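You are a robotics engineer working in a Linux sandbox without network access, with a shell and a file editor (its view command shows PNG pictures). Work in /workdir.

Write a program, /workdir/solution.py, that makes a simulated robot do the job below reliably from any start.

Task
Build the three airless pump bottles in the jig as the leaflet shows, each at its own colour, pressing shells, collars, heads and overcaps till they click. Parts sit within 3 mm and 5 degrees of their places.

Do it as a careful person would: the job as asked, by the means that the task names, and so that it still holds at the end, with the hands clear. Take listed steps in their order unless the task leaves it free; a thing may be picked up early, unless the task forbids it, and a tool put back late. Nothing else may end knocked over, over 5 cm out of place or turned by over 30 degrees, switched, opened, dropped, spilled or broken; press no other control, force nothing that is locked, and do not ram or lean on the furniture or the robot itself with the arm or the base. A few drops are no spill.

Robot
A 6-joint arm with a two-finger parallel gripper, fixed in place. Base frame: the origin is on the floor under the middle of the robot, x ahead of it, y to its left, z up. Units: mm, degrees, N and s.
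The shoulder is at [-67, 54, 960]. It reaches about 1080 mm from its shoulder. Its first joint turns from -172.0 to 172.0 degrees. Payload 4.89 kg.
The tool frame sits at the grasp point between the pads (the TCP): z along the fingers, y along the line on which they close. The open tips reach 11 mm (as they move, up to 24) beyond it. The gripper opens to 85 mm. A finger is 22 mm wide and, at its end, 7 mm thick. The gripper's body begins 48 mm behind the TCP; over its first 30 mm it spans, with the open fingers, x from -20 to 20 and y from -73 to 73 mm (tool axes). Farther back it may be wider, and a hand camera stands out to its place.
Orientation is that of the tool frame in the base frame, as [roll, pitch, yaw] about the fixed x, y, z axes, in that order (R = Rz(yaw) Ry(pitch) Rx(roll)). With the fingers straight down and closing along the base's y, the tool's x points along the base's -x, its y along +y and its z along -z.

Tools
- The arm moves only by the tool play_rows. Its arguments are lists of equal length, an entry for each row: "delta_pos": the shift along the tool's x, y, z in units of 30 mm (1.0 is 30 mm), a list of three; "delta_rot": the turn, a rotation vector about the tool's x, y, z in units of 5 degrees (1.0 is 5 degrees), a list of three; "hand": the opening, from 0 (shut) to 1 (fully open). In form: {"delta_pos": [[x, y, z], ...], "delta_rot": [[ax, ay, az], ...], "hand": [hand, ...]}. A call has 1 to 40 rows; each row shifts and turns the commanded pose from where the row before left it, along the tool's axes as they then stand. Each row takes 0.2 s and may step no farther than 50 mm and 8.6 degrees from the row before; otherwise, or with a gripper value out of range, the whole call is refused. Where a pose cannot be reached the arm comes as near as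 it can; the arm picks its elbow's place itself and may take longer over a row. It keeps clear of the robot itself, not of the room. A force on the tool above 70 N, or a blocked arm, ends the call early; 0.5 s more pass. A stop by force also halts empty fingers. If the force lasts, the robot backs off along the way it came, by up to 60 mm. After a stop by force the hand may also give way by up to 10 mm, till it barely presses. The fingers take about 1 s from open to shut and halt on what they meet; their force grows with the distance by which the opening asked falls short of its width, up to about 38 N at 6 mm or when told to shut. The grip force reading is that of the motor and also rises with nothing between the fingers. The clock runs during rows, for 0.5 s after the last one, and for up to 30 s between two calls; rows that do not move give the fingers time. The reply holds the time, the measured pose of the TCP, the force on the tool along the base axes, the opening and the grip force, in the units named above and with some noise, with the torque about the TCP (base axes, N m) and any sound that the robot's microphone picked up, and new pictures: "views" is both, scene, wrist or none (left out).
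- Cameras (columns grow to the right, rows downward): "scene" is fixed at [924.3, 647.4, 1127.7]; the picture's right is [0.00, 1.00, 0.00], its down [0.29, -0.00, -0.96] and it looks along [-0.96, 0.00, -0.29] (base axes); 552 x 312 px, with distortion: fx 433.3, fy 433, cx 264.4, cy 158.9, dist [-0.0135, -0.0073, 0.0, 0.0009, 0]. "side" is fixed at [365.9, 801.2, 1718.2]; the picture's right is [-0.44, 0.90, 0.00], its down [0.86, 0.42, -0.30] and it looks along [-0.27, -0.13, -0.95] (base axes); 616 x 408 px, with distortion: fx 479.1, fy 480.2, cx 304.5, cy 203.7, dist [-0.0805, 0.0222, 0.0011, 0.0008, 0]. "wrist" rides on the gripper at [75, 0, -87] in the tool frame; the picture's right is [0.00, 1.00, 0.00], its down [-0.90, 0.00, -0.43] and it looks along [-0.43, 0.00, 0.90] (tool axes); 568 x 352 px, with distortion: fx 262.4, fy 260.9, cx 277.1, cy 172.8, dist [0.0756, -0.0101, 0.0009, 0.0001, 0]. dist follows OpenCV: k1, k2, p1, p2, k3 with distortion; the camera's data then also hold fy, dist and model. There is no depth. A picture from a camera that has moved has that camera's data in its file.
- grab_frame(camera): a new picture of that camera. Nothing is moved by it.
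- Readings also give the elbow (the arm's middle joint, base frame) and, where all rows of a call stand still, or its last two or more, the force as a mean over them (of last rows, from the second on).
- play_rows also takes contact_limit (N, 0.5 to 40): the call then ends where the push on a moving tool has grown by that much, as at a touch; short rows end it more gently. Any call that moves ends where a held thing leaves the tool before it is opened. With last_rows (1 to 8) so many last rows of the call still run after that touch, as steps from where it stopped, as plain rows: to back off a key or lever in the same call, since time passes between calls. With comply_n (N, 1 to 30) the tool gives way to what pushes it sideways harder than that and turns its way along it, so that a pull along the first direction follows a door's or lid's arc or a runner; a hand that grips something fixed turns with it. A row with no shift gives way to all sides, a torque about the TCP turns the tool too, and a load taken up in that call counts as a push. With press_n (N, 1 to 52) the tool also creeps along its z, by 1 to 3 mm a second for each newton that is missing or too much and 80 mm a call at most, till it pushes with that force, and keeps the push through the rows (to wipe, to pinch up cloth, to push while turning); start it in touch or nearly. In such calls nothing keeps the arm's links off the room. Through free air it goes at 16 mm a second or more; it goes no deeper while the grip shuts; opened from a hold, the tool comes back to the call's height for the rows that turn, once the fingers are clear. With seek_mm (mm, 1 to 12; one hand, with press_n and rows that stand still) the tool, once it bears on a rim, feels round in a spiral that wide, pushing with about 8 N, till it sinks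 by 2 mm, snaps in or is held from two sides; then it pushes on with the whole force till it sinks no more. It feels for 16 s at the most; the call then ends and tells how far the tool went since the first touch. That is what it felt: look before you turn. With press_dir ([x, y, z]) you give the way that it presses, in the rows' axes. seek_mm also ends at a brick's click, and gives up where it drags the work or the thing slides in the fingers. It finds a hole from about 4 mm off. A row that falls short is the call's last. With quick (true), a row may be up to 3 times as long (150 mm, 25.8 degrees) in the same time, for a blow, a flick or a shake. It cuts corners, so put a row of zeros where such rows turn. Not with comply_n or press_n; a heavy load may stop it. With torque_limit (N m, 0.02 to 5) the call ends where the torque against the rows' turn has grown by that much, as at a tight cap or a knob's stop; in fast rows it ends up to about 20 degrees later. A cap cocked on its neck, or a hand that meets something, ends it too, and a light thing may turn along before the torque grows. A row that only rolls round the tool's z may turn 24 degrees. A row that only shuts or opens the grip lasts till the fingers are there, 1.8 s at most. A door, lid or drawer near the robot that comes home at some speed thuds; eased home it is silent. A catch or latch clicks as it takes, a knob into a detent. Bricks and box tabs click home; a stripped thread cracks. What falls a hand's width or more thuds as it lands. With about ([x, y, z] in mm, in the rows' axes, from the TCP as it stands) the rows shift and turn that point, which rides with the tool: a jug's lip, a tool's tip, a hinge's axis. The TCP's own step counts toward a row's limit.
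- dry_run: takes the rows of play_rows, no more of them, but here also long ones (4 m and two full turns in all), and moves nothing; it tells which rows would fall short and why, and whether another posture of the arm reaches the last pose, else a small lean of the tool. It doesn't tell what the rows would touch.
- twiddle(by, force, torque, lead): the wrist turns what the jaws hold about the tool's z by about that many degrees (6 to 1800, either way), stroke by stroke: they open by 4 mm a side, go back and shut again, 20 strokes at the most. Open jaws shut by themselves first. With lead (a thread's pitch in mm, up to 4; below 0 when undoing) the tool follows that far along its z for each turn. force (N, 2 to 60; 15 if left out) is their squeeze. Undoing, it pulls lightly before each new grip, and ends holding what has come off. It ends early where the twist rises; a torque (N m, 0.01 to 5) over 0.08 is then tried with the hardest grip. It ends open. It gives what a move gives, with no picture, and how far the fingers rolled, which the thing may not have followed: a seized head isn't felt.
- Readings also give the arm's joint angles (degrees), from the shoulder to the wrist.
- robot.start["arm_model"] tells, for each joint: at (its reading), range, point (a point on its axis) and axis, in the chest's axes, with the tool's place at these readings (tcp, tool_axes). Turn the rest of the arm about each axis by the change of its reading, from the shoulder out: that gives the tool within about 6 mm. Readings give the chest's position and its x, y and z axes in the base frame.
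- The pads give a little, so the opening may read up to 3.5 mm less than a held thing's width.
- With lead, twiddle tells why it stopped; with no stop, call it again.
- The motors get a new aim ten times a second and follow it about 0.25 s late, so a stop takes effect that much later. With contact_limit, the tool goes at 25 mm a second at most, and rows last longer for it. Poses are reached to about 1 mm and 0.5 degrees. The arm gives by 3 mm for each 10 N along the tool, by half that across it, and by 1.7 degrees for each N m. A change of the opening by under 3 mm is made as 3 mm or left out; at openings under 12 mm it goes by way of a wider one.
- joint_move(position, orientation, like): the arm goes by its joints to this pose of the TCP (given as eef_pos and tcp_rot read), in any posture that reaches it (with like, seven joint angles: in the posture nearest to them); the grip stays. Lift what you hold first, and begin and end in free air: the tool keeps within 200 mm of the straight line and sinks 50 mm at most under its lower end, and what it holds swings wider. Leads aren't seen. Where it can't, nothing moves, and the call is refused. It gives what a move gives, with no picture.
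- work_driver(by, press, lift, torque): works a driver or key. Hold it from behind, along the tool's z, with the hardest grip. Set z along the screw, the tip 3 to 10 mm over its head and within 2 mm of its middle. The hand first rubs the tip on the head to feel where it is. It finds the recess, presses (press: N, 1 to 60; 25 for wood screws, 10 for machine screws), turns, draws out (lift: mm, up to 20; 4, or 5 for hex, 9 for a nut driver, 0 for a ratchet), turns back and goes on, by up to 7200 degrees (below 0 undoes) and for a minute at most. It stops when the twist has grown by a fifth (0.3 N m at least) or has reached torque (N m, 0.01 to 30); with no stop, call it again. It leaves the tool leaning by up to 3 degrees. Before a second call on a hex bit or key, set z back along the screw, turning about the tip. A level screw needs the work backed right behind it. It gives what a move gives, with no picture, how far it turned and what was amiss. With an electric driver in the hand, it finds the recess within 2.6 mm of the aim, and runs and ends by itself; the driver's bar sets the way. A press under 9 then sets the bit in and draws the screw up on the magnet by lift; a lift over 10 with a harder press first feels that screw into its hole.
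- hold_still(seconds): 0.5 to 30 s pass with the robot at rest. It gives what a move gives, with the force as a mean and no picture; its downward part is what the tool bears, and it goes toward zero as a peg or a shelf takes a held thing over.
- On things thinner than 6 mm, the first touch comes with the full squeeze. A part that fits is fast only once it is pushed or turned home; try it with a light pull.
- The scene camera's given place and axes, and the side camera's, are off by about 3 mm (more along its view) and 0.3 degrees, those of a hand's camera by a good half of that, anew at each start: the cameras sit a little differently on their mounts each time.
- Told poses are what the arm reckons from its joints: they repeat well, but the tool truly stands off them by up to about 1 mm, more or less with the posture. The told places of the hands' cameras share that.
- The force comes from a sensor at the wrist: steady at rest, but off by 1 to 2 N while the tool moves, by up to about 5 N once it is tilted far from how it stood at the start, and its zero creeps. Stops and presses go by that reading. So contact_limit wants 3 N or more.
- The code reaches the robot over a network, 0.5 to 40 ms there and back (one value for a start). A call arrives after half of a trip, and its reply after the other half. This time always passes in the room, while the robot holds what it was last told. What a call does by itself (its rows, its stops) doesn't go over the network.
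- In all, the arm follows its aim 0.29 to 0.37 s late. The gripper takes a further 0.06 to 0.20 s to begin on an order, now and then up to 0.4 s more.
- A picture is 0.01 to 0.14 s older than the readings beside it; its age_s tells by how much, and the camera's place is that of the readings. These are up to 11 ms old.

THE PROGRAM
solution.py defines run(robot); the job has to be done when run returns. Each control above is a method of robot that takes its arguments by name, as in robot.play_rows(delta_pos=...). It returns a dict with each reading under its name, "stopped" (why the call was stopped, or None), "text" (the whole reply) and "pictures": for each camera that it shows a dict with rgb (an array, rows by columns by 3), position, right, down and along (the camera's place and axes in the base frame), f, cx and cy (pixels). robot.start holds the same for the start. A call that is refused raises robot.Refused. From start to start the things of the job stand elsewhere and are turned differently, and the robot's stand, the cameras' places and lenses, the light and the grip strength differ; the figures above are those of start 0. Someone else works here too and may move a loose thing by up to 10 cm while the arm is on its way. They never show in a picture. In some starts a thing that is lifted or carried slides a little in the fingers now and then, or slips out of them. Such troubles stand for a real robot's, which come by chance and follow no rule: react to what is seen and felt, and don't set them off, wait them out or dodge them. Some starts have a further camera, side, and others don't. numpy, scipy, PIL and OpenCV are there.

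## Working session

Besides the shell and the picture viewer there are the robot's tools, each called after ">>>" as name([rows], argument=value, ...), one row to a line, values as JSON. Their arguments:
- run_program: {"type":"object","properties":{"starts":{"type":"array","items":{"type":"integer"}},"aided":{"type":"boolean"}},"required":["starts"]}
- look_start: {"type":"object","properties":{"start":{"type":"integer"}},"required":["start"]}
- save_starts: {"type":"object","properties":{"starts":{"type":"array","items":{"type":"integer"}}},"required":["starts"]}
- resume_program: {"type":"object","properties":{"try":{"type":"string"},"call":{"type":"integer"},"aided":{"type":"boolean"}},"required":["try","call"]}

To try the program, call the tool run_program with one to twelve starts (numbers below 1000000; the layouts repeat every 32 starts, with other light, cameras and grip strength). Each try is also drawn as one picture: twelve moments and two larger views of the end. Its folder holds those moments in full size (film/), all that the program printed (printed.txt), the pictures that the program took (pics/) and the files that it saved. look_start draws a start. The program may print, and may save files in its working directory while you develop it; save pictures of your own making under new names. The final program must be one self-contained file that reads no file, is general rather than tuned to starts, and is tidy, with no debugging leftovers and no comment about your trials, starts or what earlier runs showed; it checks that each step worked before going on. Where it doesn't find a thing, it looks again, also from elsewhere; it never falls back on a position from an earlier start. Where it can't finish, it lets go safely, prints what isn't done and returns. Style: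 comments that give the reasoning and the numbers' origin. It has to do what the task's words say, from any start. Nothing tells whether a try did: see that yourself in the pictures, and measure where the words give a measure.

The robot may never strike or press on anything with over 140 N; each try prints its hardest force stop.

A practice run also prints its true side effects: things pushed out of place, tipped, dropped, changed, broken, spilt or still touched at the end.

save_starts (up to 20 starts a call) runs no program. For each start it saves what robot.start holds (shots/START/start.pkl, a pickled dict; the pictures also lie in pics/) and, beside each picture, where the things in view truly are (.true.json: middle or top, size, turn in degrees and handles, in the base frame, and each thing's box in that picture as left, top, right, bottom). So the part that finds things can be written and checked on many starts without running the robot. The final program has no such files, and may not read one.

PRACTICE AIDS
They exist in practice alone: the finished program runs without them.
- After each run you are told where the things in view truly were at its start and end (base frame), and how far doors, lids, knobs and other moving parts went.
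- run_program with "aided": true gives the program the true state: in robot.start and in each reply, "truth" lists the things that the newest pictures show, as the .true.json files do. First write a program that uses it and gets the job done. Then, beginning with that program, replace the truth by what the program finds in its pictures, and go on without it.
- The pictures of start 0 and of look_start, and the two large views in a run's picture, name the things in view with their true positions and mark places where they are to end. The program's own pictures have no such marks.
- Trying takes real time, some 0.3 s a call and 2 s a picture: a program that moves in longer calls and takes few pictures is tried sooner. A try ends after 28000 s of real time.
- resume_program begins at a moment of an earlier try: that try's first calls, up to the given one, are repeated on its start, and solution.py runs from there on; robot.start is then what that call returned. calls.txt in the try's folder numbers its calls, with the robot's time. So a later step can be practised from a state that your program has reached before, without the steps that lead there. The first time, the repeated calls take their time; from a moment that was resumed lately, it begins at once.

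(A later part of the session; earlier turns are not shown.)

```bash
cd /workdir; cat src/a_base.py src/b_view.py
```

```text
"""Builds the three airless pump bottles in their jig.

The leaflet's steps are taken in order: feet, shells, refills, collars, heads
(nozzles to the labels' side), overcaps.  All places come from the wrist camera,
which is first calibrated on the jig.  Every part is looked at before it is
gripped and again in the fingers, and is pressed home with the fingertips.

Units: mm, degrees, N; base frame unless said otherwise.
"""
import collections
import contextlib
import copy
import functools
import itertools

import cv2
import numpy as np
from scipy import ndimage
from scipy.optimize import least_squares, linear_sum_assignment, minimize
from scipy.spatial import cKDTree
from scipy.spatial.transform import Rotation

UP = np.array([0.0, 0.0, 1.0])
COLOURS = ("pink", "teal", "purple")
STEPS = ("foot", "shell", "refill", "collar", "head", "overcap")

# The jig, measured in close pictures.  Its frame: origin at the middle pocket on
# the top face, x from pink to purple, y away from the labels.
POCKET_X = {"pink": -80.0, "teal": 0.0, "purple": 80.0}
POCKET_RADIUS, POCKET_DEPTH = 19.3, 8.0
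JIG_X, JIG_Y, JIG_HEIGHT = (-118.0, 118.0), (-44.0, 30.0), 20.0
LABEL_X, LABEL_Y = (-24.0, 24.0), (-40.0, -25.0)
MAT_THICKNESS = 8.0


class Trouble(Exception):
    """A step did not go as expected; the job looks again and plans anew."""


# --------------------------------------------------------------------------
# Geometry and kinematics
# --------------------------------------------------------------------------

def unit(v):
    v = np.asarray(v, float)
    return v / np.maximum(np.linalg.norm(v, axis=-1, keepdims=True), 1e-9)


def turn(rotvec):
    """Rotation matrix of a rotation vector in degrees."""
    return Rotation.from_rotvec(np.asarray(rotvec, float), degrees=True).as_matrix()


def turn_between(A, B):
    """Rotation vector (degrees, base axes) that takes orientation A to B."""
    return Rotation.from_matrix(B @ A.T).as_rotvec(degrees=True)


def angle(a, b):
    return np.degrees(np.arccos(np.clip(unit(a) @ unit(b), -1, 1)))


def heading(azimuth):
    a = np.radians(azimuth)
    return np.stack([np.cos(a), np.sin(a), 0 * a], -1)


def azimuth_of(v):
    return np.degrees(np.arctan2(v[1], v[0]))


def wrap(a):
    return (a + 180) % 360 - 180


def frame(axis):
    """Orientations (..., 3, 3) whose z is axis; the identity for UP."""
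    z = unit(axis)
    y = unit(np.cross(z, np.where(np.abs(z[..., 2:]) > 0.8, [1.0, 0, 0], UP)))
    return np.stack([np.cross(y, z), y, z], -1)


def tool_down(azimuth, lean=0.0):
    """Tool orientation with the camera's side towards azimuth.  The fingers point
    down and, with a positive lean (camera on top), towards that azimuth."""
    h, t = heading(azimuth), np.radians(lean)
    x, z = h * np.cos(t) + UP * np.sin(t), h * np.sin(t) - UP * np.cos(t)
    return np.column_stack([x, np.cross(z, x), z])


def grid(*axes):
    return np.stack(np.meshgrid(*axes, indexing="ij"), -1).reshape(-1, len(axes)).astype(float)


def ring(radius, z, count):
    """Points of a level circle, and its tangents."""
    spokes = heading(np.arange(count) * 360.0 / count)
    return radius * spokes + z * UP, np.cross(UP, spokes)


class Solid:
    """A box, or a cylinder along its z.  margin: the least distance to keep from it,
    which is as large as its place is unsure."""

    def __init__(self, origin, R, low, high, margin, is_round=False):
        low, high = np.array(low, float), np.array(high, float)
        self.middle, self.half, self.R = origin + R @ (low + high) / 2, np.abs(high - low) / 2, R
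        self.margin, self.is_round = margin, is_round
        self.top = self.middle[2] + np.abs(R[2]) @ self.half

    def corners(self):
        """Points that span it; so many for a large box that a picture of a bit of it holds some."""
        if self.is_round:
            local = np.vstack([ring(self.half[0], z, 24)[0] for z in (-self.half[2], self.half[2])])
        else:
            local = grid(*[np.linspace(-half, half, 2 + int(half / 10)) for half in self.half])
        return local @ self.R.T + self.middle

    def distance(self, points):
        local = np.abs((points - self.middle) @ self.R)
        out = local - self.half
        if self.is_round:
            out = np.c_[np.hypot(local[:, 0], local[:, 1]) - self.half[0], out[:, 2]]
        return np.linalg.norm(np.maximum(out, 0), axis=1) + np.minimum(out.max(1), 0)

    def hides(self, points, eye):
        """Whether it stands between the points and the eye; its own surface does not."""
        start, way, half = (points - self.middle) @ self.R, (eye - points) @ self.R + 1e-9, self.half - 0.8
        ends = np.stack([(-half - start) / way, (half - start) / way])
        enter, leave = np.maximum(ends.min(0).max(1), 0), np.minimum(ends.max(0).min(1), 1)
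        if self.is_round:
            a, b = (way[:, :2] ** 2).sum(1), (way[:, :2] * start[:, :2]).sum(1)
            root = np.sqrt(np.maximum(b * b - a * ((start[:, :2] ** 2).sum(1) - half[0] ** 2), 0))
            enter, leave = np.maximum(enter, (-b - root) / a), np.minimum(leave, (-b + root) / a)
        return enter < leave


# Link lengths as robot.start["arm_model"] gives them.
HUB = np.array([60.0, 0.0, 960.0])
UPPER_ARM, FOREARM, SIDE_OFFSET, WRIST_LINK, HAND_LENGTH = 425.0, 392.0, 134.0, 100.0, 242.0
# Its ranges less a margin; the elbow stays bent.
JOINT_LOW = np.array([-167.0, -88.0, 15.0, -58.0, 17.0, -171.0])
JOINT_HIGH = np.array([167.0, 108.0, 153.0, 228.0, 163.0, 171.0])


def joints_for(p, R, slack=0.0):
    """The six joint angles (elbow up) for a pose of the TCP, or None.  slack widens the ranges."""
    z = R[:, 2]
    wrist = p - HAND_LENGTH * z - HUB
    reach = np.hypot(wrist[0], wrist[1])
    if reach < 2 * SIDE_OFFSET:
        return None
    base = np.arctan2(wrist[1], wrist[0]) - np.arcsin(SIDE_OFFSET / reach)
    out = np.array([np.cos(base), np.sin(base), 0.0])
    side = np.array([-out[1], out[0], 0.0])
    link = unit(np.cross(z, side))
    x, height = (wrist - WRIST_LINK * link) @ out, wrist[2] - WRIST_LINK * link[2]
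    bend = (x * x + height * height - UPPER_ARM ** 2 - FOREARM ** 2) / (2 * UPPER_ARM * FOREARM)
    if abs(bend) > 1:
        return None
    elbow = np.arccos(bend)
    shoulder = np.arctan2(x, height) - np.arctan2(FOREARM * np.sin(elbow), UPPER_ARM + FOREARM * bend)
    q = np.degrees([base, shoulder, elbow, shoulder + elbow + np.arctan2(link[2], link @ out),
                    np.arccos(np.clip(z @ side, -1, 1)),
                    np.arctan2(R[:, 0] @ np.cross(link, z), -R[:, 0] @ link)])
    return q if np.all((q >= JOINT_LOW - slack) & (q <= JOINT_HIGH + slack)) else None


def arm_at(q):
    """Pose of the TCP at these joint angles, and the arm's corners from the elbow on."""
    base, shoulder, elbow, pitch, swing, roll = np.radians(q)
    out = np.array([np.cos(base), np.sin(base), 0.0])
    side = np.array([-out[1], out[0], 0.0])
    elbow_at = HUB + UPPER_ARM * (out * np.sin(shoulder) + UP * np.cos(shoulder))
    forearm_end = elbow_at + FOREARM * (out * np.sin(shoulder + elbow) + UP * np.cos(shoulder + elbow))
    link = out * np.cos(pitch - shoulder - elbow) + UP * np.sin(pitch - shoulder - elbow)
    knuckle = forearm_end + SIDE_OFFSET * side
    wrist = knuckle + WRIST_LINK * link
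    z = side * np.cos(swing) + np.cross(side, link) * np.sin(swing)
    x = -link * np.cos(roll) + np.cross(link, z) * np.sin(roll)
    R = np.column_stack([x, np.cross(z, x), z])
    return wrist + HAND_LENGTH * z, R, np.array([elbow_at, forearm_end, knuckle, wrist])


FULL_OPENING = 85.0
CAMERA_AT = np.array([75.0, 0.0, -87.0])
CAMERA_ALONG = unit([-0.43, 0.0, 0.90])


def tip_reach(opening):
    """How far the fingertips stand beyond the TCP.  They swing on 57.5 mm links:
    11 mm when open and 24 mm when shut, as touches on the mat bear out."""
    return np.sqrt(57.5 ** 2 - (opening / 2 - 5.5) ** 2) - 33.0


def finger_boxes(opening):
    """Each finger as boxes (low corner, high corner) in the tool frame, as the wrist camera
    shows it: the pad, the bracket on its back, the joint above them, and the links."""
    y, tip = opening / 2, tip_reach(opening)
    boxes = np.array([((-11, y, tip - 38), (11, y + 7.5, tip)),
                      ((-7, y + 7.5, tip - 38), (7, y + 14, tip - 6)),
                      ((-14, y, tip - 46), (14, y + 17, tip - 38)),
                      ((-20, y, tip - 66), (20, y + 31, tip - 45))])
    return np.concatenate([boxes, boxes * [1, -1, 1]])


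# --------------------------------------------------------------------------
# Pictures
# --------------------------------------------------------------------------

# Hue of each colour in the plane (log R/G, log B/G) about grey, and its spread.
HUES = {"pink": (8.0, 24.0), "teal": (183.0, 28.0), "purple": (58.0, 24.0)}


def ramp(x, low, high):
    return np.clip((x - low) / (high - low), 0, 1)


def sample(image, uv):
    """Bilinear values at pixel places (..., 2); zero outside the picture."""
    flat = np.ascontiguousarray(uv, np.float32).reshape(-1, 2)
    rows = np.concatenate([flat, np.zeros((-len(flat) % 256, 2), np.float32)]).reshape(-1, 256, 2)
    values = cv2.remap(image, rows, None, cv2.INTER_LINEAR)
    return values.reshape((-1,) + image.shape[2:])[:len(flat)].reshape(uv.shape[:-1] + image.shape[2:])


class View:
    """A picture with its camera, and what each pixel's colour says."""

    def __init__(self, picture, hand=None):
        """hand: the TCP's position, orientation and opening, for a wrist picture."""
        rgb = np.asarray(picture["rgb"], np.float32)
        self.shape = rgb.shape[:2]
        self.f = np.array([picture["f"], picture.get("fy", picture["f"])], np.float32)
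        self.centre = np.array([picture["cx"], picture["cy"]], np.float32)
        self.dist = np.asarray(picture.get("dist", np.zeros(5)), np.float32)
        self.told = (np.asarray(picture["position"], float),
                     np.array([picture["right"], picture["down"], picture["along"]], float))
        self.hand = hand
        self.correct(np.zeros(6))

        self.clear = np.ones(self.shape, np.float32)      # 0 where the fingers hide the room
        self.clear[[0, 1, -2, -1]] = self.clear[:, [0, 1, -2, -1]] = 0
        self.fingers = []
        if hand is not None:
            p, R, opening = hand
            self.fingers = [Solid(p, R, low, high, 0) for low, high in finger_boxes(opening)]
            self.clear[self.outline([finger.corners() for finger in self.fingers], grow=3)] = 0

        # Most of any picture is mat, table or floor, so its median is the light's grey.
        smooth = cv2.GaussianBlur(rgb, (0, 0), 0.7)
        log = np.log(smooth + 12)
        tint = log[..., [0, 2]] - log[..., 1:2]
        plain = (self.clear > 0) & (smooth[..., 1] > 30) & (np.abs(tint).max(2) < 0.45)
        grey = np.median(tint[plain], axis=0) if plain.any() else np.zeros(2, np.float32)
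        tint -= grey
        hue, strength = np.degrees(np.arctan2(tint[..., 1], tint[..., 0])), np.hypot(tint[..., 0], tint[..., 1])
        self.colour = {name: (ramp(strength, 0.10, 0.24) * ramp(-np.abs(wrap(hue - at)), -spread - 6, -spread + 4))
                       .astype(np.float32) for name, (at, spread) in HUES.items()}
        self.light = smooth.mean(2)
        # Edges are sought in brightness and, counted more, in colour: shadows have none.
        r, g, b = np.moveaxis(cv2.GaussianBlur(rgb, (0, 0), 0.5) * np.exp([-grey[0], 0, -grey[1]]), 2, 0)
        self.shades = np.dstack([(r + g + b) / 3, 1.5 * (r - g), 1.5 * (b - g)]).astype(np.float32)

    def correct(self, error):
        """Applies the mount's error: a shift and a turn, both in the camera's axes."""
        position, axes = self.told
        self.position, self.axes = position + error[:3] @ axes, turn(error[3:]).T @ axes

    def project(self, points):
        local = (points - self.position.astype(points.dtype)) @ self.axes.T.astype(points.dtype)
        depth = np.maximum(local[..., 2], 1.0)
        x, y = np.clip(local[..., 0] / depth, -1.6, 1.6), np.clip(local[..., 1] / depth, -1.6, 1.6)
        k1, k2, p1, p2 = self.dist[:4]
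        r2 = np.minimum(x * x + y * y, 2.0)
        scale = 1 + r2 * (k1 + k2 * r2) + 2 * (p1 * y + p2 * x)
        return np.stack([x * scale + p2 * r2, y * scale + p1 * r2], -1) * self.f + self.centre

    def rays(self, uv):
        K = np.array([[self.f[0], 0, self.centre[0]], [0, self.f[1], self.centre[1]], [0, 0, 1]])
        xy = cv2.undistortPoints(np.asarray(uv, float).reshape(-1, 1, 2), K, self.dist)[:, 0]
        return unit(np.c_[xy, np.ones(len(xy))] @ self.axes)

    def frames(self, points):
        uv = self.project(points)
        return ((uv > 4) & (uv < np.array(self.shape[::-1]) - 5)).all(1)

    def sees(self, points):
        return sample(self.clear, self.project(np.asarray(points, float))) > 0.99

    def outline(self, solids, grow=0):
        """Mask of the pixels that convex solids, given by their corners, cover."""
        mask = np.zeros(self.shape, np.uint8)
        for corners in solids:
            local = (corners - self.position) @ self.axes.T
            corners = corners[np.abs(local[:, :2]).max(1) < 1.6 * local[:, 2]]
            if len(corners):
                hull = cv2.convexHull(np.round(self.project(corners) * 16).astype(np.int32))
                cv2.fillConvexPoly(mask, hull, 1, shift=4)
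        if grow:
            disc = cv2.getStructuringElement(cv2.MORPH_ELLIPSE, (2 * abs(grow) + 1,) * 2)
            mask = (cv2.dilate if grow > 0 else cv2.erode)(mask, disc)
        return mask > 0

    def find_edges(self, points, tangents, reach):
        """Looks across each model edge, up to reach pixels either way, for the picture's.
        Gives the pixel found, the normal, how far off it lies, and its weight (0 to 1)."""
        uv = self.project(points)
        along = unit(self.project(points + 0.2 * tangents) - uv)
        normal = np.c_[-along[:, 1], along[:, 0]]
        steps = np.arange(-np.ceil(2 * reach) - 3, np.ceil(2 * reach) + 4) / 2
        line = uv[:, None] + steps[:, None] * normal[:, None]
        shades = sum(sample(self.shades, line + k * along[:, None]) for k in (-1, 0, 1)) / 3
        slope = np.linalg.norm(shades[:, 2:] - shades[:, :-2], axis=2)
        # Grain and shading grow with brightness, so a dark part's faint edges count too.
        level = 3.0 + 0.04 * shades[:, 2:-2, 0]
        before, here, after = slope[:, :-2], slope[:, 1:-1], slope[:, 2:]
        steps = steps[2:-2]
        merit = np.sqrt(here / level) * np.exp(-(steps / reach) ** 2) * ((here >= before) & (here > after))
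        pick = np.arange(len(uv)), merit.argmax(1)
        a, b, c = before[pick], here[pick], after[pick]
        off = steps[pick[1]] + np.clip(0.25 * (a - c) / np.minimum(a - 2 * b + c, -1e-6), -0.25, 0.25)
        weight = ramp(b / level[pick], 0.6, 2.0) * (merit[pick] > 0)
        return uv + off[:, None] * normal, normal, off, weight


# --------------------------------------------------------------------------
# The jig
# --------------------------------------------------------------------------

def rectangle(xs, ys, spacing=3.0):
    """Points along the sides of a level rectangle, and their tangents."""
    corners = np.array([[xs[0], ys[0], 0], [xs[1], ys[0], 0], [xs[1], ys[1], 0], [xs[0], ys[1], 0]])
    points, tangents = [], []
    for a, b in zip(corners, np.roll(corners, -1, 0)):
        at = np.arange(spacing, np.linalg.norm(b - a) - spacing / 2, spacing)
        points.append(a + at[:, None] * unit(b - a))
        tangents.append(np.tile(unit(b - a), (len(at), 1)))
    return np.vstack(points), np.vstack(tangents)


class Jig:
    def __init__(self, origin, yaw):
        self.origin, self.yaw, self.R = np.array(origin, float), yaw, turn([0, 0, yaw])
        self.mat_z = self.origin[2] - JIG_HEIGHT

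    def to_base(self, local):
        return np.asarray(local, float) @ self.R.T + self.origin

    def to_local(self, points):
        return (points - self.origin) @ self.R

    def pocket(self, colour):
        return self.to_base([POCKET_X[colour], 0, -POCKET_DEPTH])

    def corners(self):
        return self.to_base(grid(JIG_X, JIG_Y, (-JIG_HEIGHT, 0)))

    def label(self, colour):
        return self.to_base(grid(LABEL_X, LABEL_Y, [0]) + [POCKET_X[colour], 0, 0])

    @staticmethod
    def edges():
        """The printed labels and the top's outline; a pocket's rim is bevelled and blurs."""
        sides = [rectangle(JIG_X, JIG_Y, 5.0)] + [rectangle(np.add(LABEL_X, x), LABEL_Y) for x in POCKET_X.values()]
        return np.vstack([s[0] for s in sides]), np.vstack([s[1] for s in sides])

    def likeness(self, view):
        """0 to 1: three labels in their colours on a bare plate that is brighter than the mat."""
        score = 1.0
        for name, x in POCKET_X.items():
            patch = self.to_base(grid(x + np.linspace(-21, 21, 15), np.linspace(-38, -27, 4), [0]))
            score = min(score, sample(view.colour[name], view.project(patch)).mean() / 0.6)
        plate = self.to_base(grid([-110, -44, -36, 36, 44, 110], np.linspace(-36, 22, 8), [0]))
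        around = self.to_base(np.vstack([grid(np.linspace(-110, 110, 12), [-62, 44], [0])]))
        plate, around = view.project(plate), view.project(around)
        coloured = sample(sum(view.colour.values()), plate).mean()
        contrast = np.median(sample(view.light, plate)) / (np.median(sample(view.light, around)) + 1)
        return score * (1 - ramp(coloured, 0.15, 0.4)) * ramp(contrast, 1.1, 1.5)


def spot_jig(view):
    """The jig in one picture, or None: three labels in an evenly spaced row.  Their known
    spacing gives the distance, so the leaflet's small drawings of it come out too far away."""
    slopes = []
    for name in COLOURS:
        mask = cv2.morphologyEx((view.colour[name] > 0.5).astype(np.uint8), cv2.MORPH_CLOSE, np.ones((3, 3)))
        _, _, stats, middles = cv2.connectedComponentsWithStats(mask)
        middles = middles[1:][stats[1:, cv2.CC_STAT_AREA] >= 20]
        if not len(middles):
            return None
        rays = view.rays(middles)
        rays = rays[rays[:, 2] < -0.25]
        slopes.append(rays / -rays[:, 2:])
    best, best_score = None, 0.5
    for pink, teal, purple in itertools.product(*slopes):
        drop = (POCKET_X["purple"] - POCKET_X["pink"]) / max(np.linalg.norm(purple - pink), 1e-6)
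        below_shoulder = HUB[2] - (view.position[2] - drop)
        if 0 < below_shoulder < 450 and np.linalg.norm(teal - (pink + purple) / 2) * drop < 7:
            yaw = azimuth_of(purple - pink)
            jig = Jig(view.position + teal * drop - heading(yaw + 90) * np.mean(LABEL_Y), yaw)
            score = jig.likeness(view)
            if score > best_score:
                best, best_score = jig, score
    return best


def fit_jig(jig, views, touched=None):
    """Fits the jig's edges in all views, and the camera's mount with them; touched is the
    height of its top, once felt.  Gives the jig, the mount's error and the share of edges met."""
    points, tangents = Jig.edges()
    x = np.r_[jig.origin, jig.yaw, np.zeros(6)]
    # The mount is told to be off by about 2 mm and 0.2 degrees.
    mount_sd = np.repeat([2.0, 0.2], 3)

    def place(x):
        for view in views:
            view.correct(x[4:])
        return Jig(x[:3], x[3])

    for reach in (5, 4, 3, 2, 2, 1.5, 1.5):
        jig, found = place(x), []
        for view in views:
            uv, normal, off, weight = view.find_edges(jig.to_base(points), tangents @ jig.R.T, reach)
            weight *= view.sees(jig.to_base(points))
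            found.append((uv, normal, weight / np.hypot(1, 3 * off / reach), weight * (np.abs(off) < 1)))

        def misfit(x):
            world = place(x).to_base(points)
            return np.concatenate([weight * ((view.project(world) - uv) * normal).sum(1)
                                   for view, (uv, normal, weight, _) in zip(views, found)]
                                  + [x[4:] / mount_sd * 0.5, [0 if touched is None else 8 * (x[2] - touched)]])

        x = least_squares(misfit, x, x_scale="jac", max_nfev=6).x
    jig = place(x)
    seen = sum(view.sees(jig.to_base(points)).sum() for view in views)
    return jig, x[4:], sum(met.sum() for *_, met in found) / max(seen, 1)


def locate_jig(views):
    """The jig that fits the views best, and the share of its edges met.  A view tells its direction
    well and its distance poorly, and may have been fooled, so lines of sight are crossed in pairs."""
    spots = [(jig, unit(jig.origin - view.position)) for view in views for jig in [spot_jig(view)] if jig]
    fits = []
    for pair in itertools.combinations_with_replacement(spots, 2):
        trust = [np.eye(3) - 0.99 * np.outer(ray, ray) for _, ray in pair]
        origin = np.linalg.solve(sum(trust), sum(t @ jig.origin for t, (jig, _) in zip(trust, pair)))
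        fits.append(fit_jig(Jig(origin, azimuth_of(sum(jig.R[:, 0] for jig, _ in pair))), views))
    jig, _, share = max(fits, key=lambda fit: fit[2])
    return jig, share
```

```bash
cd /workdir; cat src/c_parts.py
```

```text
# --------------------------------------------------------------------------
# The parts
# --------------------------------------------------------------------------

SHELL_LENGTH = {"pink": 52.0, "teal": 64.0, "purple": 84.0}
NOZZLE_RADIUS, NOZZLE_HEIGHT = 13.3, 13.2      # the middle of a head's white nozzle


class Shape:
    """drums: the cylinders of a part (radius, bottom, top, in the bottle's colour or else white);
    rims: the circles (radius, height) that show as edges;
    seat: the height of its base over the pocket's floor in the finished bottle."""

    def __init__(self, drums, rims, seat):
        self.drums, self.rims, self.seat = drums, rims, seat
        self.radius, self.length = drums[0][0], drums[-1][2]
        self.barrel = max(top for radius, _, top, _ in drums if radius == self.radius)
        painted = [z for _, *ends, paint in drums if paint for z in ends]
        self.painted_middle = (min(painted) + max(painted)) / 2


def shapes_of(colour):
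    """The parts' forms as measured in close pictures, and the bottle's after each step."""
    n = SHELL_LENGTH[colour]
    shapes = {
        "foot": Shape([(18, 0, 16, 1), (14, 16, 22, 1)],
                      [(17.7, 0.8), (17.6, 16), (13.7, 16.3), (13.5, 21)], 0),
        "shell": Shape([(18, 0, n - 8, 1), (16, n - 8, n, 1)],
                       [(17.9, 0.1), (14.8, 0), (18, n - 8), (16.2, n - 7.8), (15.6, n), (14.5, n)], 16),
        "refill": Shape([(13.5, 0, n - 21, 0), (13.5, n - 21, n - 12, 1), (13.5, n - 12, n - 6, 0), (7, n - 6, n + 4, 0)],
                        [(13.5, 1.2), (13.3, n - 21), (13.3, n - 12), (13.4, n - 7.7), (6.6, n + 4), (4.3, n + 4)], 22),
        "collar": Shape([(18, 0, 22, 1), (15.7, 22, 28, 1), (3, 28, 38, 0)],
                        [(17.9, 0.5), (16.3, 0), (17.8, 21.7), (15.5, 22), (15.2, 27.9), (3, 28.5), (2.8, 38)], n + 8),
        "head": Shape([(12, 0, 16, 1)], [(11.9, 0.4), (3.5, 0), (10.9, 16)], n + 40),
        "overcap": Shape([(18, 0, 31, 1)], [(17.9, 0.4), (16.2, 0), (17.5, 30.8)], n + 30),
    }
    drums, rims = [], []
    for kind in STEPS:
        part = shapes[kind]
        drums = drums + [(r, low + part.seat, top + part.seat, paint) for r, low, top, paint in part.drums
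                         if r > 14 or top + part.seat > n + 16 or kind == "foot"]
        rims = rims + [(r, z + part.seat) for r, z in part.rims if z > 0]
        shapes["built " + kind] = Shape(drums, rims, 0)
    return shapes


SHAPES = {(kind, colour): shape for colour in COLOURS for kind, shape in shapes_of(colour).items()}


def engagement(kind, colour):
    """How far a part goes down from where it first meets the rim of what takes it."""
    return {"foot": POCKET_DEPTH, "refill": SHELL_LENGTH[colour] - 6, "collar": 8.0}.get(kind, 6.0)


class Part:
    """A part in a pose: the middle of its base, its axis towards its top and,
    for a head that has shown it, the direction of its nozzle."""

    def __init__(self, kind, colour, base, axis, nozzle=None):
        self.kind, self.colour, self.key, self.shape = kind, colour, (kind, colour), SHAPES[kind, colour]
        self.base, self.axis, self.nozzle = np.array(base, float), unit(axis), nozzle
        self.match = self.support = 0.0

    def __str__(self):
        return "%s %s" % (self.colour, self.kind)

    def at(self, height):
        return self.base + height * self.axis

    @property
    def middle(self):
        return self.at((self.shape.barrel + self.shape.length) / 4)

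    @property
    def top(self):
        return self.at(self.shape.length)

    @property
    def lowest(self):
        rim = np.sqrt(max(1 - self.axis[2] ** 2, 0))
        return min(self.at(z)[2] - radius * rim for radius, *ends, _ in self.shape.drums for z in ends)

    @property
    def frame(self):
        if self.nozzle is None:
            return frame(self.axis)
        return np.column_stack([self.nozzle, np.cross(self.axis, self.nozzle), self.axis])

    def carried(self, p, R):
        """The same part, its pose taken as one in the frame (p, R)."""
        return Part(*self.key, p + R @ self.base, R @ self.axis, None if self.nozzle is None else R @ self.nozzle)

    def relative_to(self, p, R):
        return self.carried(-p @ R, R.T)

    def moved(self, shift, spin=(0, 0, 0)):
        """The same part shifted, and turned about its middle."""
        R = turn(spin)
        return self.carried(self.middle + shift - R @ self.middle, R)

    def balls(self):
        """Its surface as points, in the form that clearance takes."""
        points = np.vstack([ring(radius, z, 12)[0] for radius, low, top, _ in self.shape.drums
                            for z in np.linspace(low, top, 2 + int((top - low) / 12))])
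        return np.c_[points @ frame(self.axis).T + self.base, np.zeros(len(points))]

    def solids(self, margin=3.0):
        R = frame(self.axis)
        return [Solid(self.base, R, (-r, -r, low), (r, r, top), margin, True) for r, low, top, _ in self.shape.drums]

    def outline(self, view, grow):
        return view.outline([solid.corners() for solid in self.solids()], grow)

    def edges(self, view, others):
        """Points and tangents of its rims and flanks that the view shows."""
        R = frame(self.axis)
        eye = (view.position - self.base) @ R
        spacing = np.linalg.norm(eye) / view.f[0] * 2.5
        lines = [ring(radius, z, int(2 * np.pi * radius / spacing) + 1) for radius, z in self.shape.rims]
        for radius, low, top, _ in self.shape.drums:
            if np.hypot(*eye[:2]) > radius:
                spread = np.degrees(np.arccos(radius / np.hypot(*eye[:2])))
                heights = np.arange(low + 1, top - 0.9, spacing / np.hypot(*unit(eye)[:2]))
                for side in (-spread, spread):
                    flank = radius * heading(azimuth_of(eye) + side) + heights[:, None] * UP
                    lines.append((flank, np.tile(UP, (len(heights), 1))))
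        points, tangents = np.vstack([l[0] for l in lines]) @ R.T + self.base, np.vstack([l[1] for l in lines]) @ R.T
        shown = view.frames(points)
        sight, size = unit(self.middle - view.position), np.hypot(self.shape.length, 2 * self.shape.radius) / 2
        for solid in self.solids() + view.fingers + others:
            to_solid = solid.middle - view.position
            if to_solid @ to_solid - (to_solid @ sight) ** 2 < (size + np.linalg.norm(solid.half)) ** 2:
                shown &= ~solid.hides(points, view.position)
        return points[shown], tangents[shown]


def fit_edges(part, views, others, shift_sd, spin_sd, reaches=(4, 3, 2, 1.5, 1.5)):
    """Fits the part's edges to the views.  shift_sd and spin_sd (3 x 3) have as columns the
    ways in which its pose may be off, and by how much.  Sets match, the share of edges met, and
    support, their number beyond the third that a wrong pose meets too."""
    start, x, R = part, np.zeros(6), np.eye(3)
    ways = np.block([[shift_sd, np.zeros((3, 3))], [np.zeros((3, 3)), spin_sd]])
    for count, reach in enumerate(reaches):
        if count % 3 == 0:
            edges = [(view, (points - part.middle) @ R, tangents @ R) for view in views
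                     for points, tangents in [part.edges(view, others)] if len(points) >= 8]
        rows, offs, weights = [], [], []
        for view, spokes, tangents in edges:
            spokes = spokes @ R.T
            _, normal, off, weight = view.find_edges(part.middle + spokes, tangents @ R.T, reach)
            uv = view.project(part.middle + spokes + 0.1 * np.eye(4, 3)[:, None])
            by_shift = ((uv[:3] - uv[3]) * normal).sum(2).T / 0.1
            rows.append(np.c_[by_shift, np.radians(np.cross(spokes, by_shift))] @ ways)
            offs.append(off)
            weights.append(weight)
        if not rows:
            return start.moved(np.zeros(3))
        rows, off, weight, step = np.vstack(rows), np.concatenate(offs), np.concatenate(weights), np.zeros(6)
        for _ in range(4):
            # Cauchy weights; neighbouring points err alike, so each counts as good to 1.5 px.
            trust = weight / (1 + ((off - rows @ step) / (0.3 * reach)) ** 2) / 1.5 ** 2
            step = np.linalg.solve(rows.T @ (rows * trust[:, None]) + np.eye(6), rows.T @ (trust * off) - x)
        x += step
        shift, spin = np.split(ways @ x, 2)
        part, R = start.moved(shift, spin), turn(spin)
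    met = weight * np.exp(-((off - rows @ step) / 0.8) ** 2)
    part.match, part.support = met.mean(), np.sum(met - 1 / 3)
    return part


def find_nozzle(head, view, others, facing):
    """The direction of the white spot on the head's wall, or None where none stands out.
    It is sought up to facing degrees from the camera's side."""
    R, azimuths = frame(head.axis), np.arange(360.0)
    grey, red, blue = np.moveaxis(view.shades * np.float32([1, 1 / 1.5, 1 / 1.5]), 2, 0)
    least, most = np.minimum(0, np.minimum(red, blue)), np.maximum(0, np.maximum(red, blue))
    whiteness = grey - (red + blue) / 3 + 2 * least - most
    spokes = heading(azimuths) @ R.T
    points = head.at(NOZZLE_HEIGHT) + (NOZZLE_RADIUS + np.array([-0.6, 0, 0.6]))[:, None, None] * spokes
    profile = sample(whiteness, view.project(points)).mean(0)
    shown = view.sees(points[2])
    shown &= np.abs(wrap(azimuths - azimuth_of((view.position - head.base) @ R))) <= facing
    for solid in head.solids() + others:
        shown &= ~solid.hides(points[2], view.position)
    # The nozzle takes up 18 degrees, so the background is read 18 degrees to either side.
    excess = np.where(shown, profile - np.maximum(np.roll(profile, 18), np.roll(profile, -18)), 0)
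    peak = ndimage.uniform_filter1d(excess, 7, mode="wrap").argmax()
    if excess[peak] < 18:
        return None
    window = (peak + np.arange(-18, 19)) % 360
    above = np.maximum(profile[window] - (profile[peak] - excess[peak] / 2), 0)
    return unit(above @ spokes[window])


class Glimpse:
    """The rays, of all views, that pass near a spot, and how much of one colour each shows."""

    def __init__(self, views, evidence, spot, radius):
        eyes, rays, values = [], [], []
        for view, (colour, known) in zip(views, evidence):
            distance = np.linalg.norm(spot - view.position)
            if distance < 600:
                across = grid(*[np.arange(-radius, radius + 1, 3.0)] * 2)
                points = spot + across[np.hypot(*across.T) < radius] @ frame(spot - view.position)[:, :2].T
                uv = view.project(points)
                use = sample(known, uv) > 0.5
                eyes.append(np.tile(view.position, (use.sum(), 1)))
                rays.append(unit(points[use] - view.position))
                values.append(sample(colour, uv)[use])
        self.spot = spot
        self.eyes, self.rays = np.float32(np.vstack(eyes) - spot), np.float32(np.vstack(rays))
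        self.values = np.concatenate(values)

    def render(self, part, blur):
        """How much of each ray the part's coloured drums would cover.  Seen along a ray, a
        drum is an ellipse drawn along a line; nearer drums are laid over farther ones."""
        axis, cos = np.float32(part.axis), self.rays @ np.float32(part.axis)
        sin = np.sqrt(np.maximum(1 - cos * cos, 1e-6))
        to_eye = self.eyes - np.float32(part.base - self.spot)
        beside = to_eye - self.rays * (to_eye * self.rays).sum(1, keepdims=True)
        along = beside @ axis / sin
        across2 = np.maximum((beside * beside).sum(1) - along * along, 0)
        squash2 = np.maximum(cos * cos, 0.01)
        from_top, from_base, open_ = 0.0, 0.0, 1.0
        for radius, low, top, paint in part.shape.drums:
            beyond2 = np.maximum(np.abs(along - (low + top) / 2 * sin) - (top - low) / 2 * sin, 0) ** 2 / squash2
            size = np.sqrt(across2 + beyond2) + 1e-3
            cover = np.clip(0.5 - (size - radius) * size / np.sqrt(across2 + beyond2 / squash2 + 1e-6) / blur, 0, 1)
            from_top = from_top * (1 - cover) + paint * cover
            from_base, open_ = from_base + paint * cover * open_, open_ * (1 - cover)
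        return np.where(cos < 0, from_top, from_base)

    def fit(self, part, blurs):
        """Slides a resting part, and turns a lying one, till it covers the colour best.  Gives it
        with its gain: the rays of that colour that it accounts for, less those it wrongly claims."""
        ways = np.diag([1, 1, 0, 0, 0, 3.0])[[0, 1] if part.axis[2] else [0, 1, 5]]
        for blur in blurs:
            drawn = self.render(part, blur)
            slopes = np.stack([self.render(part.moved(way[:3], way[3:]), blur) - drawn for way in ways], 1)
            step = np.linalg.solve(slopes.T @ slopes + 0.05 * np.eye(len(ways)), slopes.T @ (self.values - drawn))
            part = part.moved(*np.split(np.clip(step, -12, 12) @ ways, 2))
        drawn = self.render(part, 2.5)
        return part, drawn @ (2 * self.values - drawn)
```

```bash
cd /workdir; cat src/c_room.py
```

```text
# --------------------------------------------------------------------------
# The table and what stands on it
# --------------------------------------------------------------------------

LEAFLET_WIDTH, LEAFLET_HEIGHT, LEAFLET_LEAN = 420.0, 300.0, 29.0       # an A3 card on a prop


def seen_at(views, images, points):
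    """For each view: its image's values at the points, and whether it sees them."""
    uv = [view.project(np.float32(points)) for view in views]
    return (np.array([sample(image, at) for image, at in zip(images, uv)]),
            np.array([sample(view.clear, at) for view, at in zip(views, uv)]) > 0.99)


def find_mat(jig, views):
    """The dark mat lies square with the jig and ends where the bright table begins."""
    xs, ys = np.arange(-600, 601, 4.0), np.arange(-400, 301, 4.0)
    light, seen = seen_at(views, [view.light for view in views], jig.to_base(grid(xs, ys, [-JIG_HEIGHT])))
    darkest = np.where(seen, light, 255).min(0) * seen.any(0)
    level = np.where(seen.any(0), (light * seen).sum(0) / np.maximum(seen.sum(0), 1), darkest).reshape(len(xs), len(ys))
    ends = []
    for places, rows in ((xs, level[:, (ys > -180) & (ys < 20)]), (ys, level[np.abs(xs) < 240].T)):
        profile = np.percentile(rows, 30, axis=1)
        bright = profile > 1.45 * np.median(profile[np.abs(places + 70) < 100])
        ends.append((np.max(places[bright & (places < 0)], initial=places[0]),
                     np.min(places[bright & (places > 0)], initial=places[-1])))
    (x0, x1), (y0, y1) = ends
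    return Solid(jig.origin, jig.R, (x0, y0, -JIG_HEIGHT - 30), (x1, y1, -JIG_HEIGHT), 1.0)


def find_leaflet(jig, views):
    """The leaning plane behind the jig on which all views agree about the print: what is
    darker than the white round it.  Its solid takes in the prop behind it."""
    images = []
    for view in views:
        paper = cv2.morphologyEx(view.light, cv2.MORPH_CLOSE, np.ones((21, 21)))
        images.append(cv2.GaussianBlur((1 - view.light / (paper + 1)) * (paper > 0.6 * np.percentile(paper, 95)), (0, 0), 1.2))
    us, vs = np.arange(-340, 341, 5.0), np.arange(20, LEAFLET_HEIGHT, 5.0)
    sheet = grid(us, [0], vs)

    def plane(x):
        return (jig.to_base([0, x[0], -JIG_HEIGHT - MAT_THICKNESS]),
                jig.R @ turn([0, 0, x[1]]) @ turn([-LEAFLET_LEAN, 0, 0]))

    def agreement(x):
        origin, R = plane(x)
        ink, seen = seen_at(views, images, sheet @ R.T + origin)
        count = seen.sum(0)
        mean = (ink * seen).sum(0) / np.maximum(count, 1)
        spread = np.sqrt((((ink - mean) * seen) ** 2).sum(0) / np.maximum(count - 1, 1))
        return np.clip(mean - 2 * spread, 0, 0.2) * (count >= 2) * np.minimum(count, 4) / 4

    x = max(grid(np.arange(84, 240, 12), np.arange(-20, 21, 5)), key=lambda x: agreement(x).sum())
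    for step in (0.5, 0.25):
        x = max(x + grid([-12, 0, 12], [-5, 0, 5]) * step, key=lambda x: agreement(x).sum())
    drawn = sheet[agreement(x) > 0.08, 0]
    if len(drawn) < 100:
        return None
    # The print ends within 35 mm of the card's sides; what was not seen of it may lie on either side.
    left, right = np.percentile(drawn, [1, 99]) + [-35, 35]
    return Solid(*plane(x), (min(left, right - LEAFLET_WIDTH), 0, 0),
                 (max(right, left + LEAFLET_WIDTH), 140, LEAFLET_HEIGHT + 10), 10.0)


class Heap:
    """Something shapeless, like a cloth, as the points of a 12 mm grid that it fills."""
    margin = 9.0

    def __init__(self, points):
        self.points, self.tree, self.top = points, cKDTree(points), points[:, 2].max()
        self.middle, self.half = (points.max(0) + points.min(0)) / 2, np.ptp(points, axis=0) / 2

    def corners(self):
        return self.points

    def distance(self, points):
        return self.tree.query(points)[0]

    def hides(self, points, eye):
        return np.zeros(len(points), bool)


def find_heaps(jig, views):
    """Whatever has a bottle's colour from all sides and is far bigger than any part.
    A crumpled cloth is lower than 70 mm; what seems higher is only what it hides."""
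    axes = np.arange(-750, 751, 12.0), np.arange(-300, 451, 12.0), np.arange(-22, 40, 12.0)
    points, heaps = jig.to_base(grid(*axes)), []
    values, seen = seen_at(views, [np.dstack([view.colour[name] for name in COLOURS]) for view in views], points)
    for colour in np.moveaxis(values, 2, 0):
        filled = (seen.sum(0) >= 2) & ((colour * seen).sum(0) > 0.8 * seen.sum(0))
        labels, _ = ndimage.label(filled.reshape([len(axis) for axis in axes]))
        # The largest part fills 50 of the grid's cells.
        for label in np.flatnonzero(np.bincount(labels.ravel()) > 200)[1:]:
            heaps.append(Heap(points[labels.ravel() == label]))
    return heaps


class Room:
    """All that is known of the table: the fixed things, the loose parts by kind and colour,
    and the bottles by colour, as far as they are built."""

    def __init__(self, jig):
        self.jig, self.loose, self.bottles = jig, {}, {}
        self.tumbled = set()        # parts that have fallen, and so may be upside down
        self.table_z = jig.mat_z - MAT_THICKNESS
        # Until it has been seen, the arm keeps off all that could stand there.
        self.mat = Solid(jig.origin, jig.R, (-900, -400, -100), (900, 600, 80), 5.0)
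        self.clutter = [Solid(jig.origin, jig.R @ turn([-20, 0, 0]), (-900, 90, -100), (900, 600, 330), 5.0)]
        self.backdrop = []

    def measure(self, views):
        self.mat, self.clutter = find_mat(self.jig, views), [find_leaflet(self.jig, views) or self.clutter[0]]
        self.clutter += find_heaps(self.jig, views)
        self.backdrop = [points[points[:, 2] > self.table_z - 1] for points in (thing.corners() for thing in self.clutter)]

    def solids(self, without=(), working_on=None):
        """working_on: the colour of a bottle that the fingers have to come close to."""
        jig = self.jig
        fixed = [Solid(jig.origin, jig.R, (-900, -400, -100), (900, 600, self.table_z - jig.origin[2]), 1.0),
                 Solid(jig.origin, jig.R, (JIG_X[0], JIG_Y[0], -JIG_HEIGHT), (JIG_X[1], JIG_Y[1], 0), 1.0), self.mat]
        margins = [(part, 3.0) for part in self.loose.values()]
        margins += [(bottle, 0.6 if colour == working_on else 3.0) for colour, bottle in self.bottles.items()]
        return fixed + self.clutter + [solid for part, margin in margins if part.key not in without
                                       for solid in part.solids(margin)]

    def seat(self, kind, colour):
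        """The part where it is to end, on its bottle as that stands."""
        floor = self.bottles[colour].base if colour in self.bottles else self.jig.pocket(colour)
        nozzle = -self.jig.R[:, 1] if kind == "head" else None
        return Part(kind, colour, floor + SHAPES[kind, colour].seat * UP, UP, nozzle)

    def on_bottle(self, part):
        """Whether the part is in its place, or perched on the rim of it."""
        off = part.base - self.seat(*part.key).base
        return np.hypot(*off[:2]) < 6 and -5 < off[2] < engagement(*part.key) + 6 and angle(part.axis, UP) < 20

    def entered(self, part):
        """Whether it is past that rim, so that a straight push takes it home."""
        rim = self.seat(*part.key).base[2] + engagement(*part.key)
        return self.on_bottle(part) and part.base[2] < rim - 2.7 and angle(part.axis, UP) < 7

    def without(self, parts):
        """The room as it would be with these parts taken away."""
        room = copy.copy(self)
        room.loose = {key: part for key, part in self.loose.items() if part not in parts}
        return room

    def foreseen(self, part):
        """The room with this part alone on the table, and the bottles as tall as they can be at its turn."""
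        room, step = self.without(self.loose.values()), STEPS.index(part.kind)
        kinds = {colour: STEPS[:step + (colour != part.colour)] for colour in COLOURS}
        room.bottles = {colour: Part("built " + kinds[colour][-1], colour, self.jig.pocket(colour), UP)
                        for colour in COLOURS if kinds[colour]}
        return room

    def free_spots(self, part, keep_from):
        """A few places on the mat, in easy reach, with room all round and near the part,
        but out of the way of a hand that works at the parts to keep from."""
        spots = self.jig.to_base(grid(np.arange(-420, 421, 20), np.arange(-240, 101, 20), [-JIG_HEIGHT]))
        others = [solid for solid in self.solids(without=[part.key]) if solid.top > self.mat.top + 1]
        room = np.min([solid.distance(spots + 10 * UP) for solid in others], axis=0)
        for other in keep_from:
            room = np.minimum(room, np.linalg.norm(spots - other.middle, axis=1) - 110)
        inside = (self.mat.half - np.abs((spots - self.mat.middle) @ self.mat.R))[:, :2].min(1)
        costs = (np.linalg.norm(spots - part.middle, axis=1) + 12 * np.maximum(95 - room, 0) + 20 * np.maximum(70 - inside, 0)
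                 + 5 * np.maximum(np.abs(np.linalg.norm((spots - HUB)[:, :2], axis=1) - 660) - 170, 0))
        chosen = []
        for spot in spots[np.argsort(costs)][((room > 50) & (inside > 45))[np.argsort(costs)]]:
            if len(chosen) < 3 and all(np.linalg.norm(spot - other) > 70 for other in chosen):
                chosen.append(spot)
        return chosen

    def floor(self, spot):
        """The height of what a part there would rest on."""
        x, y, _ = self.jig.to_local(spot)
        if JIG_X[0] < x < JIG_X[1] and JIG_Y[0] < y < JIG_Y[1]:
            in_pocket = min(np.hypot(x - at, y) for at in POCKET_X.values()) < 8
            return self.jig.origin[2] - POCKET_DEPTH * in_pocket
        return self.jig.mat_z if self.mat.distance(np.array([[*spot[:2], self.mat.top - 1]]))[0] < 0 else self.table_z

    def rested(self, part):
        return part.moved(UP * (self.floor(part.middle) - part.lowest))

    def evidence(self, view, colour, parts):
        """One colour in a view, and where it tells anything: not where a known thing accounts
        for it, nor where another colour may stand in front."""
        shown = view.colour[colour]
        other = sum(view.colour.values()) - shown > 0.3
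        spoken_for = view.outline([self.jig.label(colour)] + self.backdrop, grow=4)
        for part in itertools.chain(self.bottles.values(), parts):
            if part.colour == colour:
                spoken_for |= part.outline(view, grow=3)
        known = view.clear * ~other * ~(spoken_for & (shown > 0.05))
        return shown * known, known

    def stray_colour(self, view, spot):
        """The area (square mm) of colour within 90 mm of the spot that no known thing accounts for."""
        near = view.outline([spot + np.vstack([ring(90, z, 16)[0] for z in (-10, 30)])])
        stray = sum(self.evidence(view, colour, self.loose.values())[0] for colour in COLOURS) > 0.6
        stray = cv2.morphologyEx(np.uint8(stray & near), cv2.MORPH_OPEN, np.ones((3, 3)))
        return stray.sum() * (np.linalg.norm(spot - view.position) / view.f[0]) ** 2

    def refine(self, part, views):
        """The pose near this one that fits the views' edges best.  A part is taken to rest flat,
        and a standing one to be upright, unless another pose fits clearly better."""
        views = sorted((view for view in views if view.sees(part.middle[None])[0]),
                       key=lambda view: np.linalg.norm(view.position - part.middle))[:7]
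        others = self.solids(without=[part.key])[1:]
        if self.on_bottle(part):
            return self.refine_on_bottle(part, views, others)

        lies, pivot = abs(part.axis[2]) < 0.5, part.shape.painted_middle
        axis = unit(part.axis * [1, 1, 0]) if lies else UP
        # A refill cannot stand on its neck, and a collar on its stem only leaning.
        ways = (1, -1) if lies or (part.key in self.tumbled and part.kind not in ("refill", "collar")) else (1,)
        starts = [self.rested(Part(*part.key, part.at(pivot) - way * pivot * axis, way * axis)) for way in ways]
        resting = others, np.diag([3, 3, 0.7]), np.diag([0.5, 0.5, 8])
        fits = [fit_edges(start, views, *resting) for start in starts]
        if lies and 0.2 < max(fit.match for fit in fits) < 0.55:
            fits += [fit_edges(start.moved(slide * axis), views, *resting) for start in starts for slide in (-7, 7)]
        best = max(fits, key=lambda fit: fit.support if fit.support > 0 else fit.match - 1)
        # On the edge of the mat or the jig, or on another part, it may lean.
        around = best.middle + ring(best.shape.length / 2 if lies else best.shape.radius, 0, 8)[0]
        floors = {self.floor(spot) for spot in around}
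        if 0.2 < best.match < 0.45 or len(floors) > 1:
            free = others, np.eye(3) * 3, np.eye(3) * 6
            leans = np.outer([-12, 12], np.cross(UP, best.axis)) if lies else ring(20, 0, 6)[0]
            starts = [best.moved(np.zeros(3), lean) for lean in leans]
            if part.kind == "collar" and part.key in self.tumbled:
                # Upside down it rests on its stem and its rim, 38 degrees off plumb.
                starts += [Part(*part.key, best.middle - 15 * axis, axis) for axis in unit(ring(0.78, -1, 8)[0])]
            starts = [part] + [start.moved(UP * (min(floors) - start.lowest)) for start in starts]
            starts = [fit_edges(start, views[:4], *free, (4, 3, 2)) for start in starts]
            leaning = fit_edges(max(starts, key=lambda fit: fit.match), views, *free)
            if leaning.match > best.match + 0.06 and min(abs(leaning.lowest - floor) for floor in floors) < 3:
                return leaning
        return best

    def refine_on_bottle(self, part, views, others):
        """A part on its bottle is upright, or else cocked: down at one side and on the rim at the other."""
        best = fit_edges(part, views, others, np.diag([2, 2, 1.0]), np.eye(3) * 1.5)
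        if best.match < 0.5 and part.kind != "refill":
            depth = engagement(*part.key)
            base, slope = self.seat(*part.key).at(depth / 2), min(depth / 2 / part.shape.radius, 0.22)
            cocked = max((fit_edges(Part(*part.key, base, axis), views[:4], others, np.eye(3), np.eye(3) * 4)
                          for axis in ring(slope, 1, 6)[0]), key=lambda fit: fit.match)
            if cocked.match > best.match + 0.12:
                return cocked
        return best

    def search(self, views, colour, kinds):
        """Finds these kinds of one colour, the other loose parts being where they are known to be.
        The spot where most views show the colour is taken first; every kind is tried there in
        every posture, and what the best of them covers is struck out.  In the end the kinds are
        dealt out to the spots, one to each."""
        places = self.jig.to_base(grid(np.arange(-600, 601, 8.0), np.arange(-320, 361, 8.0), np.arange(-16, 60, 14.0)))
        taken = self.clutter + [solid for bottle in self.bottles.values() for solid in bottle.solids()]
        open_ = np.all([thing.distance(places) > 8 for thing in taken], axis=0)
        spots, struck = [], list(self.loose.values())
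        for _ in range(len(kinds) + 4):
            evidence = [self.evidence(view, colour, struck) for view in views]
            blurred, seen = seen_at(views, [cv2.GaussianBlur(np.dstack(pair), (0, 0), 6) for pair in evidence], places)
            # The root lets a refill's thin band count nearly as much as a whole part.
            near = np.abs(blurred[..., 0]) ** 0.25
            say = seen * np.where((near > 0.3) | (blurred[..., 1] > 0.95), 1, 0.3)
            votes = (near * say).sum(0) / np.maximum(say.sum(0) + 1, 3.5) * open_
            if votes.max() < 0.22:
                break
            spot = places[votes.argmax()]
            open_ &= np.linalg.norm(places - spot, axis=1) > 22
            tried = self.try_kinds(views, evidence, colour, kinds, spot)
            best, merit = max(tried, key=lambda entry: entry[1])
            if merit > 0:
                spots.append(tried)
                struck.append(best)
        merits = np.array([[merit for _, merit in tried] for tried in spots]).reshape(-1, len(kinds))
        for row, column in zip(*linear_sum_assignment(np.sqrt(merits), maximize=True)):
            if merits[row, column] > 0:
                self.loose[kinds[column], colour] = spots[row][column][0]

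    def try_kinds(self, views, evidence, colour, kinds, spot):
        """For each kind: its best pose near the spot, and its merit by colour and by edges."""
        glimpse, tried = Glimpse(views, evidence, spot, 52), []
        for kind in kinds:
            starts = [Part(kind, colour, spot - SHAPES[kind, colour].painted_middle * axis, axis)
                      for axis in [UP, *heading(np.arange(0, 180, 45.0))]]
            standing, *lying = [glimpse.fit(self.rested(part), (16, 10, 6)) for part in starts]
            rough = standing, max(lying, key=lambda entry: entry[1])
            tried.append([glimpse.fit(self.rested(part), (5, 3, 3)) for part, _ in rough])
        most = max(gain for poses in tried for _, gain in poses)
        results = []
        for poses in tried:
            fits = [(self.refine(part, views), gain) for part, gain in poses if gain > max(0.7 * most, 8)]
            merits = [(part, gain * part.match * (part.match > 0.3)) for part, gain in fits]
            results.append(max(merits, key=lambda entry: entry[1], default=(None, 0.0)))
        return results
```

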